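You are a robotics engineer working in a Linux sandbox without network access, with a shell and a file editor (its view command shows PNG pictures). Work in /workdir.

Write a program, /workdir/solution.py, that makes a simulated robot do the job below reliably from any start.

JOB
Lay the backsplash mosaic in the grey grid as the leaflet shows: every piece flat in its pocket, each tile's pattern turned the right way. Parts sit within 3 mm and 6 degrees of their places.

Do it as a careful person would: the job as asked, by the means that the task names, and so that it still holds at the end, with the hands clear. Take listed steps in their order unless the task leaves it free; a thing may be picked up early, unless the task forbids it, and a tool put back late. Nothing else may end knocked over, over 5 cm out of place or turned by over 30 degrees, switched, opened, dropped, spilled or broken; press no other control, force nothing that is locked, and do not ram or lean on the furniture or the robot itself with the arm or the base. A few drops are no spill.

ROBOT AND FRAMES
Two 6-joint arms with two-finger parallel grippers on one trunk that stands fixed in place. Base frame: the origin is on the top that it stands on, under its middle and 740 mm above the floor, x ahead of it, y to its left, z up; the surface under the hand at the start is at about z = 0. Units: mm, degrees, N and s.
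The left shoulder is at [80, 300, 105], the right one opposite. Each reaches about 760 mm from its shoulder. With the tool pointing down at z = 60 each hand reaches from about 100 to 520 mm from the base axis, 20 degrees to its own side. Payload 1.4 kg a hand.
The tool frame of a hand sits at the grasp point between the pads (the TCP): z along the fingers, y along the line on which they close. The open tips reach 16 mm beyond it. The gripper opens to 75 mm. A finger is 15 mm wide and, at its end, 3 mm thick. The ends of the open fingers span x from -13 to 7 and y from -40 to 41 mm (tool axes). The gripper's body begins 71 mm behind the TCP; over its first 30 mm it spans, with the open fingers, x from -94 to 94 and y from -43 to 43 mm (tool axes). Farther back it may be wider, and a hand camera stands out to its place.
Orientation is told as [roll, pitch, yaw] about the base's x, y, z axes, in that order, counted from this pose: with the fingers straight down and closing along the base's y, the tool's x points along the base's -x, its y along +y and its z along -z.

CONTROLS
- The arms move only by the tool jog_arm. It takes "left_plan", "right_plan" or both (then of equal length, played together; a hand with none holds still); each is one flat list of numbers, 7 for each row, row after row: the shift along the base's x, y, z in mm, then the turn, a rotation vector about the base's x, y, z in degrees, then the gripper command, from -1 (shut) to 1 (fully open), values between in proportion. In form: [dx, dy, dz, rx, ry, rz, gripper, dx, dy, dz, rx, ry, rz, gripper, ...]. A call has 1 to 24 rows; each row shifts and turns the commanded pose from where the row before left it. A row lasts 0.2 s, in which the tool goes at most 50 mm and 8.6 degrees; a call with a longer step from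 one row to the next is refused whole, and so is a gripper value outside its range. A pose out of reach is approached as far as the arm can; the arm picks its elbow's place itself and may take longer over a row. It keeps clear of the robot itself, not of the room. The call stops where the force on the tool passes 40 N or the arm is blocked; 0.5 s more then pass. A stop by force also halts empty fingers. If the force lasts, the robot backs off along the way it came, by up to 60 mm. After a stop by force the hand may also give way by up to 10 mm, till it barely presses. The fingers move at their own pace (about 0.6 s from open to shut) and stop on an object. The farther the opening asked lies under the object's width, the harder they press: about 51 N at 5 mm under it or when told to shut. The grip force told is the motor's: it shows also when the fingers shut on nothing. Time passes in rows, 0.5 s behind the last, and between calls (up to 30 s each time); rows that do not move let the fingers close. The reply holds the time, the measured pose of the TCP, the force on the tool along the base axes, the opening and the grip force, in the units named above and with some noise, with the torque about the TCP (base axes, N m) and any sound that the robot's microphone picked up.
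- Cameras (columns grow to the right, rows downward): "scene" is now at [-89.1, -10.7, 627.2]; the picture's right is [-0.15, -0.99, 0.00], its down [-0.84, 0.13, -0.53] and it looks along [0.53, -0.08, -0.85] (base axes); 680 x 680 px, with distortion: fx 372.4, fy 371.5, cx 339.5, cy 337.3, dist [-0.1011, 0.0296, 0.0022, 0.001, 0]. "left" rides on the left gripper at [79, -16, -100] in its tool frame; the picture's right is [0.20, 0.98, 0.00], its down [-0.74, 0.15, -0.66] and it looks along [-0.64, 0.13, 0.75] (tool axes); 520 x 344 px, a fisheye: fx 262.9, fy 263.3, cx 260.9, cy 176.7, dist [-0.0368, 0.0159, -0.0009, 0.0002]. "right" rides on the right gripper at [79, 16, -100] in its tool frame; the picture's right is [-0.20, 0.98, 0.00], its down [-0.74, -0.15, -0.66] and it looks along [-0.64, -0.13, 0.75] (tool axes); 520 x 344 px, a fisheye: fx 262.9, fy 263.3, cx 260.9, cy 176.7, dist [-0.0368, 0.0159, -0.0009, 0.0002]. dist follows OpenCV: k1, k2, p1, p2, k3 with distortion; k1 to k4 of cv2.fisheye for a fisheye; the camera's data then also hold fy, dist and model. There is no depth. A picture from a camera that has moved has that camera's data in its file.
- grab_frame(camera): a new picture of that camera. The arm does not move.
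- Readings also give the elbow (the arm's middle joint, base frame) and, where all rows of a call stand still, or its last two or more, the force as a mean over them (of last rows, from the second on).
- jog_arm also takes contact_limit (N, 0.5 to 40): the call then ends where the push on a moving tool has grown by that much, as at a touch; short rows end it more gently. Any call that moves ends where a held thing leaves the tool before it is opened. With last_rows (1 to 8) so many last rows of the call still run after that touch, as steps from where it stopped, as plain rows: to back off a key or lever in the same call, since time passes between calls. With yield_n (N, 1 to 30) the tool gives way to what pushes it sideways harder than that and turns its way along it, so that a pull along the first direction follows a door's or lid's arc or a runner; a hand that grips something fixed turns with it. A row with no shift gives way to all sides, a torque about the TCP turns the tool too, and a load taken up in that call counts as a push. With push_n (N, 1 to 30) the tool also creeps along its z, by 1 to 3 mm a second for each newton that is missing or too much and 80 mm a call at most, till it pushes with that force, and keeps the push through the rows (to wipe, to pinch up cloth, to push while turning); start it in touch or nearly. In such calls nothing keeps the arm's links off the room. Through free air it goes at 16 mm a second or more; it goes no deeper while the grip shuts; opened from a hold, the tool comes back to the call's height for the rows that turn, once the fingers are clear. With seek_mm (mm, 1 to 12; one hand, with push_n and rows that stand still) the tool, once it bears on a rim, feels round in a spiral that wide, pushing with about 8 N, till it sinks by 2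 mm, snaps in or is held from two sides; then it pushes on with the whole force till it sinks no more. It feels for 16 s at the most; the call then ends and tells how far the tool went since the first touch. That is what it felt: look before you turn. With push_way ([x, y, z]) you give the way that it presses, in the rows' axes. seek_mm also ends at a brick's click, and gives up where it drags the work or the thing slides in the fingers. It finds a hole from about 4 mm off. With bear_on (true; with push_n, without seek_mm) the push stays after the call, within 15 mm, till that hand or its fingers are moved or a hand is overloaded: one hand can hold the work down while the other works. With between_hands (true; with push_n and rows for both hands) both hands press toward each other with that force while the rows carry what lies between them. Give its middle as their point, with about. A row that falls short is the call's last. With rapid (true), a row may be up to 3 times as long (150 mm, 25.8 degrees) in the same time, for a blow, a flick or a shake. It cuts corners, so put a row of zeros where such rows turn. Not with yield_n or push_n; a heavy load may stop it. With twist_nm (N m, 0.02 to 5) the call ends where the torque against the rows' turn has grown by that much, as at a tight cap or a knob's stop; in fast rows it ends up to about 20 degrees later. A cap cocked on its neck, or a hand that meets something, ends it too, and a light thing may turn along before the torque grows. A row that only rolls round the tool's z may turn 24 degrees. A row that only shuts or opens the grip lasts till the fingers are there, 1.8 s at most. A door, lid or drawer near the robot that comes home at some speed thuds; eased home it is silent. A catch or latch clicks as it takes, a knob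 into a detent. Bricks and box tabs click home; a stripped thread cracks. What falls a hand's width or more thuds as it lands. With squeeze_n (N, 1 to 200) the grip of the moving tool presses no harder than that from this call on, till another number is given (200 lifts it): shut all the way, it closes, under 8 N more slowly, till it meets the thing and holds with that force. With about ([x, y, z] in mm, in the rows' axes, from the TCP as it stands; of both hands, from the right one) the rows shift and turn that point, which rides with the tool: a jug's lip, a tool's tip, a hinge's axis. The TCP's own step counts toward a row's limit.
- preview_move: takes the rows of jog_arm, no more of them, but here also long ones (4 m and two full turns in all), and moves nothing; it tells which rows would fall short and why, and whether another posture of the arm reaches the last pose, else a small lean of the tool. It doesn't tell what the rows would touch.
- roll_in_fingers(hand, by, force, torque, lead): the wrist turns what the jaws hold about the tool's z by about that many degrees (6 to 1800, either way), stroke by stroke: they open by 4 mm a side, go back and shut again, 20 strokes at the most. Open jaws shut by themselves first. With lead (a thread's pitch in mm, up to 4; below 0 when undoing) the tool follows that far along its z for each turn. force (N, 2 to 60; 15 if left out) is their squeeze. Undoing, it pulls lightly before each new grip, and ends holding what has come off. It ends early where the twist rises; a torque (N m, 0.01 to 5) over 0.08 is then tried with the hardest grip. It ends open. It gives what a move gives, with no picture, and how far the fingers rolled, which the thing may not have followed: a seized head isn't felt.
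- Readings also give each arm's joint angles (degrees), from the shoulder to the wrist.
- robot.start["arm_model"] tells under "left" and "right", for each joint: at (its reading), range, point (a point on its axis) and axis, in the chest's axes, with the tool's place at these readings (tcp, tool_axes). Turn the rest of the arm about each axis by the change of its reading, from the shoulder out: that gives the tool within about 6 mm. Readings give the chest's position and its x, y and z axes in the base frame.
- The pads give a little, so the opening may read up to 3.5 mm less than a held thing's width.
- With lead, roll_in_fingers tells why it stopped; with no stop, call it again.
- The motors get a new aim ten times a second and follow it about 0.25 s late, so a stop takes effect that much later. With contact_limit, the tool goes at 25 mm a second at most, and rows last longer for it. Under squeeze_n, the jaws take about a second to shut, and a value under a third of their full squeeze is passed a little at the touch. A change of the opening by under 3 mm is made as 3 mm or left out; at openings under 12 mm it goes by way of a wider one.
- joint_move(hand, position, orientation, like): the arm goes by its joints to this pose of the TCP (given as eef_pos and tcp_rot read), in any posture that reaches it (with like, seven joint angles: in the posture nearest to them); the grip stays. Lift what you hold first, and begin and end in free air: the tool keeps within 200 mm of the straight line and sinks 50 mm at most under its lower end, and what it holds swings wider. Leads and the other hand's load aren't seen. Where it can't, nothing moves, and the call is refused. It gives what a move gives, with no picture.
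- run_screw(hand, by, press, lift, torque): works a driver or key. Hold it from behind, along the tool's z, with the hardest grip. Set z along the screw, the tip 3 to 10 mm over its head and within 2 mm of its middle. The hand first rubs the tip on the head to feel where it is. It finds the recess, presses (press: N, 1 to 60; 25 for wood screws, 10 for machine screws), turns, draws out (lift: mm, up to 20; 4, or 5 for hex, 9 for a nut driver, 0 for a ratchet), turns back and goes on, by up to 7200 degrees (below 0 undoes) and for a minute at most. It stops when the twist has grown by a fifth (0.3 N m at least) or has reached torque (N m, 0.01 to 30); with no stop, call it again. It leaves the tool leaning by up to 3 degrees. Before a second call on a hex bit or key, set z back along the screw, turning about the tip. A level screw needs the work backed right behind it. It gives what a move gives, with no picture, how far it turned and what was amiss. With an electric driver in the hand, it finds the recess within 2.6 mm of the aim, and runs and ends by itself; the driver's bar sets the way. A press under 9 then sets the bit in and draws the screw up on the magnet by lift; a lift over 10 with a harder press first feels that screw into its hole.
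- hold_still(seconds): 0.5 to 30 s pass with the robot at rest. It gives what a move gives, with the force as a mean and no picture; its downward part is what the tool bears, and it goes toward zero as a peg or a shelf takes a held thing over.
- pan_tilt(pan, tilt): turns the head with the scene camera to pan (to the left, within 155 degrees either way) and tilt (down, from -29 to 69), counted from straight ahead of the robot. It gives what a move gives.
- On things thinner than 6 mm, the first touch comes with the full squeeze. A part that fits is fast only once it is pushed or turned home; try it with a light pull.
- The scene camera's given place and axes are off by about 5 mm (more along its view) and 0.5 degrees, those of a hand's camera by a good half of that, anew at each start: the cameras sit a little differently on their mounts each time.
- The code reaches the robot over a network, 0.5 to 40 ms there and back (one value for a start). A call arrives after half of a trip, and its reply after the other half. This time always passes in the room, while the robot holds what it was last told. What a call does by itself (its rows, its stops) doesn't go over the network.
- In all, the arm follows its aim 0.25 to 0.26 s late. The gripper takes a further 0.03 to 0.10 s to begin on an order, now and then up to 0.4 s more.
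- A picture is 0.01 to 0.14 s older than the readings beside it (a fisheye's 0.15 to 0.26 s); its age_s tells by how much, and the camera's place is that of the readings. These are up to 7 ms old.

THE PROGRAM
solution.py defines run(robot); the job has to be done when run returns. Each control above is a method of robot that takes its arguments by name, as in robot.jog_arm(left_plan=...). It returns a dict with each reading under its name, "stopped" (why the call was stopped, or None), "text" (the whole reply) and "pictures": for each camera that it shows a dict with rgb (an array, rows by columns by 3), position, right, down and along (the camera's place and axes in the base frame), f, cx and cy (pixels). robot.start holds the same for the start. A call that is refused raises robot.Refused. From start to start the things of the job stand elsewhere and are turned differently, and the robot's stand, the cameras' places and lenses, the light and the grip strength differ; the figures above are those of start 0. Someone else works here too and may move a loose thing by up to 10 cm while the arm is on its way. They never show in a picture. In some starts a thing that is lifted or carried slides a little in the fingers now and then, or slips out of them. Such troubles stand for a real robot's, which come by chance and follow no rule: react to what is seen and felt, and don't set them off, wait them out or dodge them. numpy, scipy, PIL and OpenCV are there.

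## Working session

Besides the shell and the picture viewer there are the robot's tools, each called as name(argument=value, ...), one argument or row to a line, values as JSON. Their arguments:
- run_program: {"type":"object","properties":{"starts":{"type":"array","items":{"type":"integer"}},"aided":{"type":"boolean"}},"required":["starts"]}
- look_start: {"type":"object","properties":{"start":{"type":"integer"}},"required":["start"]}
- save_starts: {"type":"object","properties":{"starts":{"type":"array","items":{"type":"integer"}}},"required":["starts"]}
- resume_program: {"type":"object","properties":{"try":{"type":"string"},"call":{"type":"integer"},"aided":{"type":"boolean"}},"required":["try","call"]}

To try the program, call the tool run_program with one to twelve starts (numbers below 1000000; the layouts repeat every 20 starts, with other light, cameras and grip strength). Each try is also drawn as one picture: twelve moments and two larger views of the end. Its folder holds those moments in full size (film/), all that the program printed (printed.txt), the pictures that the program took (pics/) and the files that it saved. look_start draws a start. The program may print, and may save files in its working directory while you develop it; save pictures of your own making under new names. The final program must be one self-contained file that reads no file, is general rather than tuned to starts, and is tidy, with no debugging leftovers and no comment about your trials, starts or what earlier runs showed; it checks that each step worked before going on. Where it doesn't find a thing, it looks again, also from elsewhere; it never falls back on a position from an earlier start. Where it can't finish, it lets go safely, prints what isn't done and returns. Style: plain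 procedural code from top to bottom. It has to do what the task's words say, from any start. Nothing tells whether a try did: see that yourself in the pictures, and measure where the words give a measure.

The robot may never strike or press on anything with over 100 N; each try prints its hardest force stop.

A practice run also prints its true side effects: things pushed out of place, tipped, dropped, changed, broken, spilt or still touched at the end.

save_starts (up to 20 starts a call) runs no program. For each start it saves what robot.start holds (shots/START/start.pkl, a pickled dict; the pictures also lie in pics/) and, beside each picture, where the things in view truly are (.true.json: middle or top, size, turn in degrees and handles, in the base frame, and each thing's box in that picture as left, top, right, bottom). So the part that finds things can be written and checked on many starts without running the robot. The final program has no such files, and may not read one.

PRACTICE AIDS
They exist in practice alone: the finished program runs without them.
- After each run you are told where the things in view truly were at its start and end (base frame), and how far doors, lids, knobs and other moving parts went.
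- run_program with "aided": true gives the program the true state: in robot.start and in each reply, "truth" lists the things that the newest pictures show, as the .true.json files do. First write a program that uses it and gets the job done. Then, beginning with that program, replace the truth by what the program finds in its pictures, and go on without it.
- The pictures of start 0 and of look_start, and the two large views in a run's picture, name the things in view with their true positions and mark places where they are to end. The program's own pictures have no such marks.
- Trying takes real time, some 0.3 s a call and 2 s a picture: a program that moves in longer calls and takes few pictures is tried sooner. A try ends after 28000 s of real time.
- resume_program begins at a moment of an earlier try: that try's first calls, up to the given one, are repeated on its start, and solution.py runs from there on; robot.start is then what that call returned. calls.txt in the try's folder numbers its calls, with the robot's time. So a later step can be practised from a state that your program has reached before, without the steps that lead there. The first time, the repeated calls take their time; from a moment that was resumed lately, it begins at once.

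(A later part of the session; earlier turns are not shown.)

```bash
cd /workdir && cat src/d_job.py
```

```text
# ---------------------------------------------------------------- finding the things

def pieces(job):
    return job['things'][2:]


def loose(job, kind=None):
    return [piece for piece in pieces(job) if not piece['pocket'] and kind in (None, piece['kind'])]


def others(job, piece):
    return [thing for thing in job['things'] if thing is not piece]


def missing(job, kind):
    return sum(p['kind'] == kind for p in job['pockets']) - sum(p['kind'] == kind for p in pieces(job))


def give_up_on(job, piece):
    """Forget a piece that isn't where it seemed to be, and distrust that place."""
    job['doubts'].append((piece['kind'], piece['pose'][:2, 3]))
    job['things'] = others(job, piece)


def footprint(kind):
    return (np.mgrid[-0.4:0.5:0.2, -0.4:0.5:0.2, -1:0].reshape(3, -1).T * SIZE[kind])


def overlap(a, b):
    """The larger of the shares by which two pieces cover each other, seen from above."""
    def covered(one, other):
        points = apply(inverse(other['pose']) @ one['pose'], footprint(one['kind']))
        return np.mean((np.abs(points[:, :2]) < np.array(SIZE[other['kind']][:2]) / 2 + 3).all(1))

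    return max(covered(a, b), covered(b, a))


def head_views(job):
    """Pictures of the head's camera: first as it stood at the start, then turned to either side."""
    make_room(job, None)
    pan, tilt = job['robot'].start['head pan, tilt']
    for turn in (0, -25, 25):
        job['robot'].pan_tilt(pan=pan + turn, tilt=tilt)
        job['robot'].hold_still(seconds=0.5)
        view = take_picture(job, 'scene')
        if job['things']:
            fit = align_things(view, job['things'], landmarks(job), view['pose'][:3, 3],
                               spread(6, 6, 6, 0.6, 0.6, 0.6), (8, 5, 3, 2))
            note('head', view, fit, job)  # DEBUG
            if fit and fit['share'] > 0.6:
                view['pose'] = inverse(fit['motion']) @ view['pose']
        yield view


def hand_views(job):
    """Pictures of the hands' cameras from all over the board."""
    for arm in (arm for arm in job['arms'] if arm['ready']):
        make_room(job, arm)
        rise(job, arm, 120)
        for x, y in ((-90, 450), (90, 450), (90, 250), (-90, 250), (-90, 50), (90, 50)):
            place = apply(job['things'][0]['pose'], (x, y * arm['side'], 120 - FLOOR))
            poses = [pointing_down(place, yaw, -20) for yaw in range(-90, 91, 30)]
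            pose = min(poses, key=lambda pose: strain(job, arm, pose, OPEN))
            if strain(job, arm, pose, OPEN) < 12 and move(job, arm, pose, OPEN, 2):
                yield look(job, arm)


def find_grid(job):
    """Find the grid and the leaflet that leans behind it."""
    for view in head_views(job):
        for score, pose in search(view, 'grid', np.array([300, 0, FLOOR]), 300)[:1]:
            fit = align_things(view, [dict(kind='grid', pose=pose)], [0], pose[:3, 3],
                               spread(8, 8, 8, 0.3, 0.3, 3), (5, 3, 2, 2))
            if score < 0.6 or not fit or fit['share'] < 0.6:
                continue
            # The camera's place is least sure along its view; the grid's known height settles it.
            seen, along = fit['motion'] @ pose, view['pose'][:3, 2]
            grid = level_pose(seen[:3, 3] + along * (FLOOR - seen[2, 3]) / along[2], yaw_of(seen))
            view['pose'], leaflets = grid @ inverse(seen) @ view['pose'], []
            for y in range(-120, 121, 40):
                foot = grid @ pose_of((BOARD_OUTSIDE[0] + 15, y, -FLOOR), (0, -LEAFLET_TILT, 0))
                guess = foot @ pose_of((LEAFLET[0], 0, 0))
                fit = align_things(view, [dict(kind='leaflet', pose=guess)], [0], guess[:3, 3],
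                                   spread(20, 30, 0.1, 0.1, 0.1, 2), (14, 8, 4, 3, 2))
                leaflets += [(fit['share'], fit['motion'] @ guess)] if fit else []
            share, leaflet = max(leaflets, key=lambda match: match[0], default=(0, None))
            print('grid', grid[:3, 3], yaw_of(grid), 'leaflet', share, apply(inverse(grid) @ leaflet, (-150, 0, 0)))  # DEBUG
            if share > 0.3:
                job['things'] = [dict(kind='grid', pose=grid), dict(kind='leaflet', pose=leaflet)]
                return True
    return False


def collect(job, view):
    """Add those of the missing pieces that show in this picture."""
    grid, leaflet = job['things'][:2]
    eye, found = view['pose'][:3, 3], []
    for kind in (kind for kind in SIZE if missing(job, kind)):
        top = (BOARD if kind == 'corner' else STAND) + SIZE[kind][2] - FLOOR
        for centre in ((x, y, top) for x in (-150, 30, 210) for y in range(-450, 451, 180)):
            for score, pose in search(view, kind, apply(grid['pose'], centre), 92):
                place = apply(inverse(grid['pose']), pose[:3, 3])
                doubts = sum(k == kind and np.linalg.norm(p - pose[:2, 3]) < 20 for k, p in job['doubts'])
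                doubts += trace(eye, unit(pose[None, :3, 3] - eye), [leaflet])[0][0] == 0
                doubts += np.max(np.abs(place[:2]) - BOARD_OUTSIDE) > 40
                if kind == 'corner' and np.max(np.abs(place[:2]) - BOARD_OUTSIDE) > 2:
                    pose[:3, 3] += (pose[:3, 3] - eye) * BOARD / (eye[2] - pose[2, 3])
                found.append((score - 0.1 * doubts, dict(kind=kind, pose=pose, pocket=None, failed=[])))
    for score, piece in sorted(found, key=lambda match: -match[0]):
        clash = any(overlap(piece, p) > (0.3 if not p['pocket'] or COLOUR[p['kind']] == COLOUR[piece['kind']] else 0.9)
                    for p in pieces(job))
        if score > 0.55 and missing(job, piece['kind']) and not clash:
            job['things'].append(piece)
            print('  survey', piece['kind'], round(score, 2), piece['pose'][:2, 3].round(), round(yaw_of(piece['pose'])))  # DEBUG


def survey(job, kinds):
    """Look for the missing pieces of these kinds: with the head's camera, then with those of the hands."""
    for views in (head_views, hand_views):
        for view in views(job):
            collect(job, view)
            if not any(missing(job, kind) for kind in kinds):
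                return


def refine(job, view, piece, pose, covariance, reaches):
    """Align a piece on its edges from this pose on. Gives its pose and the share of its edges that were found."""
    things = others(job, piece) + [dict(piece, pose=pose)]
    fit = align_things(view, things, [len(things) - 1], pose[:3, 3], covariance, reaches)
    note(piece['kind'], view, fit, job)  # DEBUG
    return (fit['motion'] @ pose, fit['share']) if fit else (pose, 0)


def put_on_ground(job, view, piece, pose):
    """A piece's distance is the least sure part of its pose: if it lies about level on something, that settles it."""
    kind, eye = piece['kind'], view['pose'][:3, 3]
    choices = []
    for level in (0, BOARD, FLOOR) + (() if kind == 'corner' else (STAND,)):
        lift = level + SIZE[kind][2] - pose[2, 3]
        flat = level_pose(pose[:3, 3] + (pose[:3, 3] - eye) * lift / (pose[2, 3] - eye[2]), yaw_of(pose))
        under = np.median(heights_under(apply(flat, footprint(kind)), others(job, piece)))
        if abs(under - (BOARD if level == STAND else level)) < 1:
            choices.append((abs(lift), level, flat))
    lift, _, flat = min(choices, default=(np.inf, 0, None))
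    if lift > (3 if kind in TILES else 7) or tilt_of(pose) > (3 if kind in TILES else 6):
        return None
    return refine(job, view, piece, flat, spread(2, 2, 0.7, 0.3, 0.3, 2), (3, 2, 2))


def locate(job, view, piece):
    """Find a loose piece in a picture of the hand, at or near where it was last seen."""
    kind, was = piece['kind'], piece['pose']
    twins = [p for p in pieces(job) if p is not piece and COLOUR[p['kind']] == COLOUR[kind]]
    matches = [(score - 0.001 * np.linalg.norm(pose[:3, 3] - was[:3, 3]), pose)
               for score, pose in search(view, kind, was[:3, 3], 115)
               if all(overlap(dict(piece, pose=pose), twin) < 0.7 for twin in twins)]
    for score, guess in sorted(matches, key=lambda match: -match[0])[:3]:
        fits = [refine(job, view, piece, guess, spread(6, 6, 6, tilt, tilt, 8), (10, 6, 4, 3, 2, 2)) for tilt in (1.5, 8)]
        pose, share = fits[1] if fits[1][1] > fits[0][1] + 0.08 else fits[0]
        grounded = put_on_ground(job, view, piece, pose)
        print('   locate', kind, round(score, 2), round(share, 2), difference(pose, was), pose[2, 3].round(1), grounded and (round(grounded[1], 2), grounded[0][2, 3].round(1)))  # DEBUG
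        if grounded and grounded[1] > share - 0.1:
            pose, share = grounded
        if score > 0.4 and share > 0.5 and score + share > 1.2:
            turn = yaw_of(inverse(was) @ pose)
            piece['pose'] = pose @ level_pose((0, 0, 0), wrapped(turn, SYMMETRY[kind]) - turn)
            return True
    return False


# ---------------------------------------------------------------- choosing piece, arm and grip

def wide(kind):
    """The opening at which the fingers leave a piece in full view."""
    return SIZE[kind][1] + 27


def grip_of(kind, yaw, lean):
    """The tool's pose in a piece's frame. The tips take only its top, and a strip so that one end stays in view."""
    depth = (4.0 if kind in TILES else 6.0) - 3.2 * abs(np.sin(np.radians(lean)))
    along = SIZE[kind][0] / 2 - 55 if kind in STRIPS else 0
    return pointing_down(apply(level_pose((0, 0, -depth), yaw), (along, 0, 0)), yaw, lean) @ pose_of(-np.array(TIP))


def finger_room(tool, least, most, things):
    """The least height of the fingers above these things while they move between two openings."""
    points = [(x, side * (gap / 2 + out), z) for side in (-1, 1) for gap in np.linspace(least, most, 4)
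              for back, thick, z in ((-8, 4.5, 16), (-15, 6, 6)) for x in np.linspace(back, 7, 5) for out in (1, thick)]
    points = apply(tool, points)
    return np.min(points[:, 2] - heights_under(points, things))


def approach_opening(job, piece, tool):
    """The opening with which the fingers pass down beside a piece, or None if others stand too close."""
    width, things = SIZE[piece['kind']][1], others(job, piece)
    return next((width + air for air in (14, 8, 4) if finger_room(tool, width, width + air + 2, things) > 0), None)


def release_height(job, piece, tool):
    """How far above this pose the tool has to stay for its fingers to open clear of the neighbours."""
    width = SIZE[piece['kind']][1]
    return max(0, 1 - finger_room(tool, width, width + 8, others(job, piece)))


def grip_costs(job, thing, picking):
    """The cost of each grip (arm, lean, yaw) on a loose piece, or on one in its pocket."""
    kind, costs = thing['kind'], {}
    for yaw in (0, 180) if kind in STRIPS else (0, 90, 180, 270):
        for lean in (0, -7, 7, -14, 14, -22, 22, -30, 30):
            tool = thing['pose'] @ grip_of(kind, yaw, lean)
            if picking:
                opening = approach_opening(job, thing, tool)
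                extra = np.inf if opening is None else 0.5 * (SIZE[kind][1] + 14 - opening)
            else:
                extra = 0.3 * release_height(job, thing, tool)
            for arm in (arm for arm in job['arms'] if arm['ready']):
                cost = extra + (lean / 10) ** 2
                for height, gap in ((0, SIZE[kind][1] + 14), (14, wide(kind)), (HOVER, wide(kind))):
                    cost += 0.7 * strain(job, arm, raised(tool, height), gap) if cost < np.inf else 0
                if cost < np.inf:
                    costs[arm['name'], lean, yaw] = cost
    return costs


def in_grid(job, piece):
    points = apply(inverse(job['things'][0]['pose']) @ piece['pose'], footprint(piece['kind']))
    return (np.abs(points[:, :2]) < GRID_OUTSIDE).all(1).any()


def plans_for(job, pocket):
    """Ways to fill a pocket, best first, with the piece that suits it when all of its kind are shared out."""
    kind = pocket['kind']
    candidates = loose(job, kind)
    pockets = [pocket] + [p for p in job['pockets'] if p['kind'] == kind and not p['piece'] and p is not pocket]
    picks = [grip_costs(job, piece, True) for piece in candidates]
    drops = [grip_costs(job, p, False) for p in pockets]

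    def pairings(pick, drop):
        return sorted((a + b, name, lean, yaw, turned - yaw) for (name, lean, yaw), a in pick.items()
                      for (name2, lean2, turned), b in drop.items()
                      if (name, lean) == (name2, lean2) and (turned - yaw) % SYMMETRY[kind] == 0)

    table = [[pairings(pick, drop) for pick in picks] for drop in drops]
    costs = np.array([[min(ways[0][0], 200) if ways else 300 for ways in row] for row in table])
    plans = []
    for index, piece in enumerate(candidates):
        rest = np.delete(costs[1:], index, axis=1)
        later = rest[linear_sum_assignment(rest)].sum() + 3 * len(piece['failed']) - 1000 * in_grid(job, piece)
        plans += [dict(cost=cost + later + 6 * piece['failed'].count((name, yaw)), piece=piece, key=(name, yaw),
                       arm=next(arm for arm in job['arms'] if arm['name'] == name),
                       tag=(name, lean, yaw, turn, round(float(cost), 1)),  # DEBUG
                       grip=grip_of(kind, yaw, lean), target=pocket['pose'] @ level_pose((0, 0, 0), turn))
                  for cost, name, lean, yaw, turn in table[0][index]]
    return sorted(plans, key=lambda plan: plan['cost'])


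def allowed(job, plan):
    """Ask the robot whether it can stand at the plan's poses without meeting itself."""
    arm = plan['arm']
    make_room(job, arm)
    for pose in (plan['piece']['pose'] @ plan['grip'], plan['target'] @ plan['grip']):
        above, down = solve(arm, raised(pose, HOVER)), solve(arm, pose)
        keys = list(np.linspace(arm['aim'], above, 13)[1:]) + [down]
        text = job['robot'].preview_move(**{arm['name'] + '_plan': sum(rows_through(arm, keys), [])})['text']
        if 'fall short' in text:
            print('   preview', plan['tag'], text[:200])  # DEBUG
            return False
    return True


# ---------------------------------------------------------------- handling a piece

def holds(arm, piece):
    return abs(arm['gap'] + 1.5 - SIZE[piece['kind']][1]) < 4


def see_in_hand(job, arm, view):
    """Measure how the held piece sits between the fingers. False if it is gone or can't be made out."""
    piece, tool = arm['held'], tool_pose(arm)
    if not holds(arm, piece):
        return False
    axes, was, fits = np.kron(np.eye(2), tool[:3, :3]), inverse(piece['taken']), []
    slides = [(0, 0)] + [(x, pitch) for x in (0, -8, 8) for pitch in (0, -12, 12)]
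    for index, (x, pitch) in enumerate(slides):
        guess = tool @ motion_about(np.array(TIP), np.array([x, 0, 0, 0, pitch, 0])) @ was
        sigmas = spread(4, 0.4, 1.5, 1, 8, 0.7) if index else spread(1.5, 0.4, 0.8, 1, 2, 0.7)
        fits.append(refine(job, view, piece, guess, axes @ sigmas @ axes.T, (12, 8, 6, 4, 2, 2)[2 * (not index):]))
        if fits[-1][1] > 0.8:
            break
    pose, share = max(fits, key=lambda fit: fit[1])
    print('   hand', len(fits), round(share, 2), difference(inverse(tool) @ pose, was), 'gap', arm['gap'])  # DEBUG
    if share < 0.55:
        return False
    piece['pose'], piece['grip'] = pose, inverse(pose) @ tool
    if share > fits[0][1]:
        piece['taken'] = piece['grip']
    return True


def carry_pose(piece, tool):
    """This pose of the tool, raised or lowered so that its load passes over everything on the board."""
    return raised(tool, CARRY - apply(tool @ inverse(piece['grip']), corners_of(piece['kind']))[:, 2].min())


def pick(job, arm, piece, grip):
    """Take a piece and lift it. False if it wasn't where it was thought to be, or didn't come along."""
    kind, was = piece['kind'], piece['pose']
    hover = raised(was @ grip, max(HOVER, CARRY + 30 - (was @ grip)[2, 3]))
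    rise(job, arm, CARRY + 25)
    if not move(job, arm, hover, wide(kind), 1):
        return False
    if not locate(job, look(job, arm), piece):
        give_up_on(job, piece)
        return False
    change = difference(piece['pose'], was)
    if np.linalg.norm(change[:2]) > 20 or np.linalg.norm(change[3:]) > 10:
        return False
    opening = approach_opening(job, piece, piece['pose'] @ grip)
    if opening is None or not move(job, arm, raised(piece['pose'] @ grip, 14), rest=2):
        return False
    pose, share = refine(job, look(job, arm), piece, piece['pose'], spread(2, 2, 1, 0.7, 0.7, 2), (6, 4, 2, 2))
    print('   close', round(share, 2), difference(pose, piece['pose']), pose[:3, 3], round(tilt_of(pose), 1))  # DEBUG
    if share < 0.5:
        return False
    piece['pose'], arm['opening'] = pose, opening
    if not settle(job, arm, pose @ grip, 0.6):
        return False
    set_fingers(job, arm, 0)
    if not holds(arm, piece):
        print('   empty', arm['gap'])  # DEBUG
        set_fingers(job, arm, opening)
        return False
    # The pads centre and square the piece; along them it stays as it lay.
    off = difference(inverse(tool_pose(arm)) @ pose, inverse(grip))
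    in_hand = motion_about(inverse(grip)[:3, 3], off * (1, 0, 1, 0, 1, 0)) @ inverse(grip)
    arm['held'], piece['grip'], piece['taken'], piece['home'] = piece, inverse(in_hand), inverse(in_hand), pose
    return move(job, arm, carry_pose(piece, tool_pose(arm)))


def miss_of(kind, pose, target):
    """How far a piece's lower corners lie from their places in the pocket: along it, across it and above it."""
    return apply(inverse(target) @ pose, corners_of(kind)) - corners_of(kind)


def play_used(kind, pose, target):
    """The share of the pocket's play that a piece at this pose takes up."""
    play = (1.4, 1.4) if kind in TILES else (1.4, 2.2) if kind in STRIPS else (2.2, 2.2)
    return np.max(np.abs(miss_of(kind, pose, target)[:, :2]) / play)


def place(job, arm, target):
    """Lower the held piece into its pocket, steering by the camera, and let go. False if that couldn't be done."""
    piece = arm['held']
    kind = piece['kind']
    target = target @ pose_of(OFFSETS.pop(0)) if OFFSETS else target  # DEBUG
    if not move(job, arm, carry_pose(piece, target @ piece['grip']), rest=1):
        return False
    if not see_in_hand(job, arm, look(job, arm)) or strain(job, arm, target @ piece['grip'], arm['gap']) == np.inf:
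        return False
    over = 21 if kind == 'corner' else 15
    if not (move(job, arm, raised(target @ piece['grip'], over), rest=2) and see_in_hand(job, arm, look(job, arm))):
        return False
    for attempt in range(7):
        height = max(5, release_height(job, piece, target @ piece['grip']))
        came_down = settle(job, arm, raised(target @ piece['grip'], height), 0.45 if kind in TILES else 0.55)
        view = look(job, arm)
        if not see_in_hand(job, arm, view):
            return False
        miss = miss_of(kind, piece['pose'], target); print('   servo', came_down, view['located'], miss[:, :2].mean(0), np.abs(miss[:, :2]).max(0), miss[:, 2], round(height, 1))  # DEBUG
        if came_down and view['located'] and play_used(kind, piece['pose'], target) < 0.5 + 0.05 * attempt:
            arm['held'] = None
            set_fingers(job, arm, SIZE[kind][1] + 4)
            return True
    return False


def put_back(job, arm):
    """Set the held piece down where it was taken."""
    piece = arm['held']
    tool = piece['home'] @ piece['grip']
    for goal in (carry_pose(piece, tool_pose(arm)), carry_pose(piece, tool), raised(tool, 8), raised(tool, 1)):
        if not (holds(arm, piece) and move(job, arm, goal, rest=1)):
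            break
    arm['held'] = None
    set_fingers(job, arm, SIZE[piece['kind']][1] + 6)


def find_fallen(job, arm):
    """Look under the hand for the piece that has left it."""
    piece, arm['held'] = arm['held'], None
    print('   FALLEN', piece['pose'][:3, 3], arm['gap'])  # DEBUG
    piece['pose'] = level_pose(np.r_[piece['pose'][:2, 3], FLOOR + SIZE[piece['kind']][2]], yaw_of(piece['pose']))
    here = tool_pose(arm)
    move(job, arm, raised(here, max(0, CARRY + 35 - here[2, 3])), OPEN, 4)
    if not locate(job, look(job, arm), piece):
        job['things'] = others(job, piece)


def lies_flat(job, arm, piece, target, grip):
    """Look at a piece that was let go over its pocket. True if it has dropped in."""
    kind = piece['kind']
    move(job, arm, raised(tool_pose(arm), 8))
    move(job, arm, raised(target @ grip, 22), wide(kind), 2)
    piece['pose'] = target
    view = look(job, arm)
    pose, share = refine(job, view, piece, target, spread(2, 2, 1.5, 3, 3, 2), (8, 5, 3, 2, 2))
    flat, flat_share = refine(job, view, piece, target, spread(2, 2, 0.01, 0.01, 0.01, 2), (6, 4, 2, 2))
    used = play_used(kind, flat, target)
    seated = flat_share > max(0.6, share - 0.1) and used < 1.25 and tilt_of(pose) < (2.2 if kind in TILES else 5)
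    print('   SEAT', seated, round(share, 2), difference(pose, target), 'flat', round(flat_share, 2), difference(flat, target)[[0, 1, 5]], round(used, 2))  # DEBUG
    piece['pose'] = flat if seated else pose
    return seated


def rub_home(job, arm, piece, target, grip):
    """Press the fingertips on a tile that rides on a rib, and slide it in circles until it drops in."""
    tips = apply(grip, TIP)
    touch = target @ pose_of(-tips * (0, 0, 1) + (0, 0, 6.5 * np.hypot(grip[2, 0], grip[2, 1]))) @ grip
    off = (piece['pose'] - target)[:3, 3] * (1, 1, 0)
    if not move(job, arm, raised(pose_of(off) @ touch, 8), 22, 2):
        return
    first = np.arctan2(-off[1], -off[0])
    shifts = [off + (0, 0, 3), off, off + (0, 0, -2), (0, 0, -2)]
    shifts += [(radius * np.cos(first + angle), radius * np.sin(first + angle), -2)
               for angle, radius in zip(np.linspace(0, 4 * np.pi, 17), np.r_[[5] * 9, np.linspace(4.5, 0, 8)])]
    aims = [solve(arm, pose_of(shift) @ touch, arm['q']) for shift in shifts]
    if all(aim is not None for aim in aims):
        jog(job, arm, [aim + 0.5 * arm['bias'] for aim in aims], 1)
        print('   rubbed', difference(tool_pose(arm), touch), arm['force'])  # DEBUG


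def seat(job, arm, piece, target, grip):
    """Check that a piece lies flat in its pocket, and help it there if it doesn't."""
    for _ in range(3):
        if lies_flat(job, arm, piece, target, grip):
            return True
        if piece['kind'] not in TILES or play_used(piece['kind'], piece['pose'], target) > 6:
            return False
        rub_home(job, arm, piece, target, grip)
    return lies_flat(job, arm, piece, target, grip)


def fill(job, pocket):
    """One attempt to fill a pocket."""
    kind = pocket['kind']
    if not loose(job, kind):
        survey(job, [kind])
    plan = next((plan for plan in plans_for(job, pocket)[:20] if allowed(job, plan)), None)
    if plan is None:
        print('NO PLAN', pocket['name'])  # DEBUG
        for piece in loose(job, kind):
            give_up_on(job, piece)
        return
    arm, piece = plan['arm'], plan['piece']
    print(pocket['name'], plan['tag'], piece['pose'][:2, 3].round(), 't', job['time'], '#', job['shots'])  # DEBUG
    if pick(job, arm, piece, plan['grip']) and place(job, arm, plan['target']):
        if seat(job, arm, piece, plan['target'], plan['grip']):
            piece['pocket'], pocket['piece'] = pocket, piece
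            return
    print('   FAILED')  # DEBUG
    piece['failed'].append(plan['key'])
    if arm['held'] and holds(arm, piece):
        put_back(job, arm)
    elif arm['held']:
        find_fallen(job, arm)


def run(robot):
    job = dict(robot=robot, arms=[make_arm(robot.start, name) for name in ('left', 'right')], things=[], doubts=[])
    begin_notes(job)  # DEBUG
    if not find_grid(job):
        print('Not done: the grid was not found.')
        return
    grid = job['things'][0]['pose']
    job['pockets'] = [dict(kind=kind, name=f'{kind} piece at ({x}, {y})', piece=None,
                           pose=grid @ level_pose((x, y, SIZE[kind][2]), yaw))
                      for step in STEPS for kind, x, y, yaw in step]
    survey(job, SIZE)
    setup_test(job)  # DEBUG
    for arm in job['arms']:
        arm['ready'] = calibrate(job, arm)
    for pocket in job['pockets']:
        if SKIP([p is pocket for p in job['pockets']].index(True)): continue  # DEBUG
        for _ in range(6):
            if not pocket['piece']:
                fill(job, pocket)
    make_room(job, None)
```

```bash
cd /workdir && ls dev runs runs/009_start23 && cat dev/build.py dev/debug*.py 2>/dev/null | head -150
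```

```text
dev:
an1.py
an10.py
an11.py
an12.py
an2.py
an3.py
an4.py
an5.py
an6.py
an7.py
an8.py
an9.py
ba.pkl
ba.py
build.py
debug_head.py
fing.py
kin.py
kin0.py
lib.py
poses0.pkl
r1.py
r2.py
r3.py
r4.py
r5.py
r6.py
r7.py
r8.py
r9.py
sheet.py
show.py
sub.py
t1.py
t10.py
t2.py
t3.py
t4.py
t5.py
t6.py
t7.py
t8.py
t9.py
vis.py
vis0.py

runs:
002_start1
003_start0
004_start1
005_start0
005_start13
005_start9
006_start0
007_start0
008_start0
008_start2
009_start20
009_start21
009_start22
009_start23
009_start24
009_start30

runs/009_start23:
calls.txt
film
film.png
jogs.pkl
log.txt
notes.pkl
pics
printed.txt
solution.py
import glob,sys,re
src=''.join(open(f).read() for f in sorted(glob.glob('/workdir/src/[a-y]_*.py')))
if sys.argv[1]=='clean':
    src=''.join(l for l in src.splitlines(True) if '# DEBUG' not in l)
else:
    src+=open('/workdir/dev/debug_head.py').read()+'SKIP=lambda i:False\nOFFSETS=[]\n'+'\n'.join(sys.argv[2:])+'\n'
compile(src,'x','exec');open('/workdir/solution.py','w').write(src)

import pickle, time, traceback
np.set_printoptions(precision=2, suppress=True, linewidth=190)
NOTES, JOGS, JOB = [], [], {}
def setup_test(job):
    pass
def begin_notes(job):
    JOB['job'] = job; job['time'] = 0
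def note(tag, view, fit, job=None, arm=None):
    rec = dict(tag=tag, view={k: v for k, v in view.items() if k not in ('rgb', 'image', 'clear')}, fit=fit)
    if job:
        rec['things'] = [dict(kind=t['kind'], pose=t['pose'], pocket=bool(t.get('pocket'))) for t in job['things']]
    if arm:
        rec['arm'] = {k: v for k, v in arm.items() if k in ('name', 'q', 'play', 'gap', 'mount', 'errors')}
    if fit:
        rec['fit'] = dict(fit, edges={k: v.astype(np.float32) for k, v in fit['edges'].items() if k in ('pixels', 'normal', 'offset', 'rest', 'strength', 'owner', 'trust')})
    NOTES.append(rec)
    if tag in ('grid', 'mount', 'head'):
        print('     #%d' % view.get('number', -1), tag, fit and (round(float(fit['share']), 2), fit['count']), fit and fit['x'])
def note_jog(arm, before, part, reply, arrived):
    arm['force'] = reply[arm['name'] + '_ft_force']; JOB['job']['time'] = reply['time_s']
    JOGS.append(dict(arm=arm['name'], before=before, aim0=arm['aim'], aims=np.array(part), q=arm['q'], gap=arm['gap'], opening=arm['opening'], force=arm['force'], t=reply['time_s'], held=bool(arm['held']), stopped=reply['stopped']))
    if not arrived:
        print('   STOP', reply['stopped'], part[-1] - arm['q'], tool_pose(arm)[:3, 3], arm['gap'], arm['force'])
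    for line in reply['text'].splitlines():
        if 'sound' in line.lower() or 'heard' in line.lower():
            print('   SOUND', line[:200])
def note_settle(arm, q, way, error):
    JOGS[-1].update(goal=q, way=way, error=error, bias=arm['bias'])
    print('      settle', error, arm['bias'])
_run = run
_print = print
LOG = open('log.txt', 'w')
def print(*a):
    _print(*a, file=LOG, flush=True)
def run(robot):
    t = time.time(); c = time.process_time()
    try:
        _run(robot)
    except SystemExit:
        pass
    except Exception:
        print(traceback.format_exc()); _print(traceback.format_exc()[-600:])
    _print('real', round(time.time() - t), 'cpu', round(time.process_time() - c), 'empty', [i for i, p in enumerate(JOB['job'].get('pockets', [])) if not p['piece'] and not SKIP(i)])
    pickle.dump(NOTES, open('notes.pkl', 'wb')); pickle.dump(JOGS, open('jogs.pkl', 'wb'))
```

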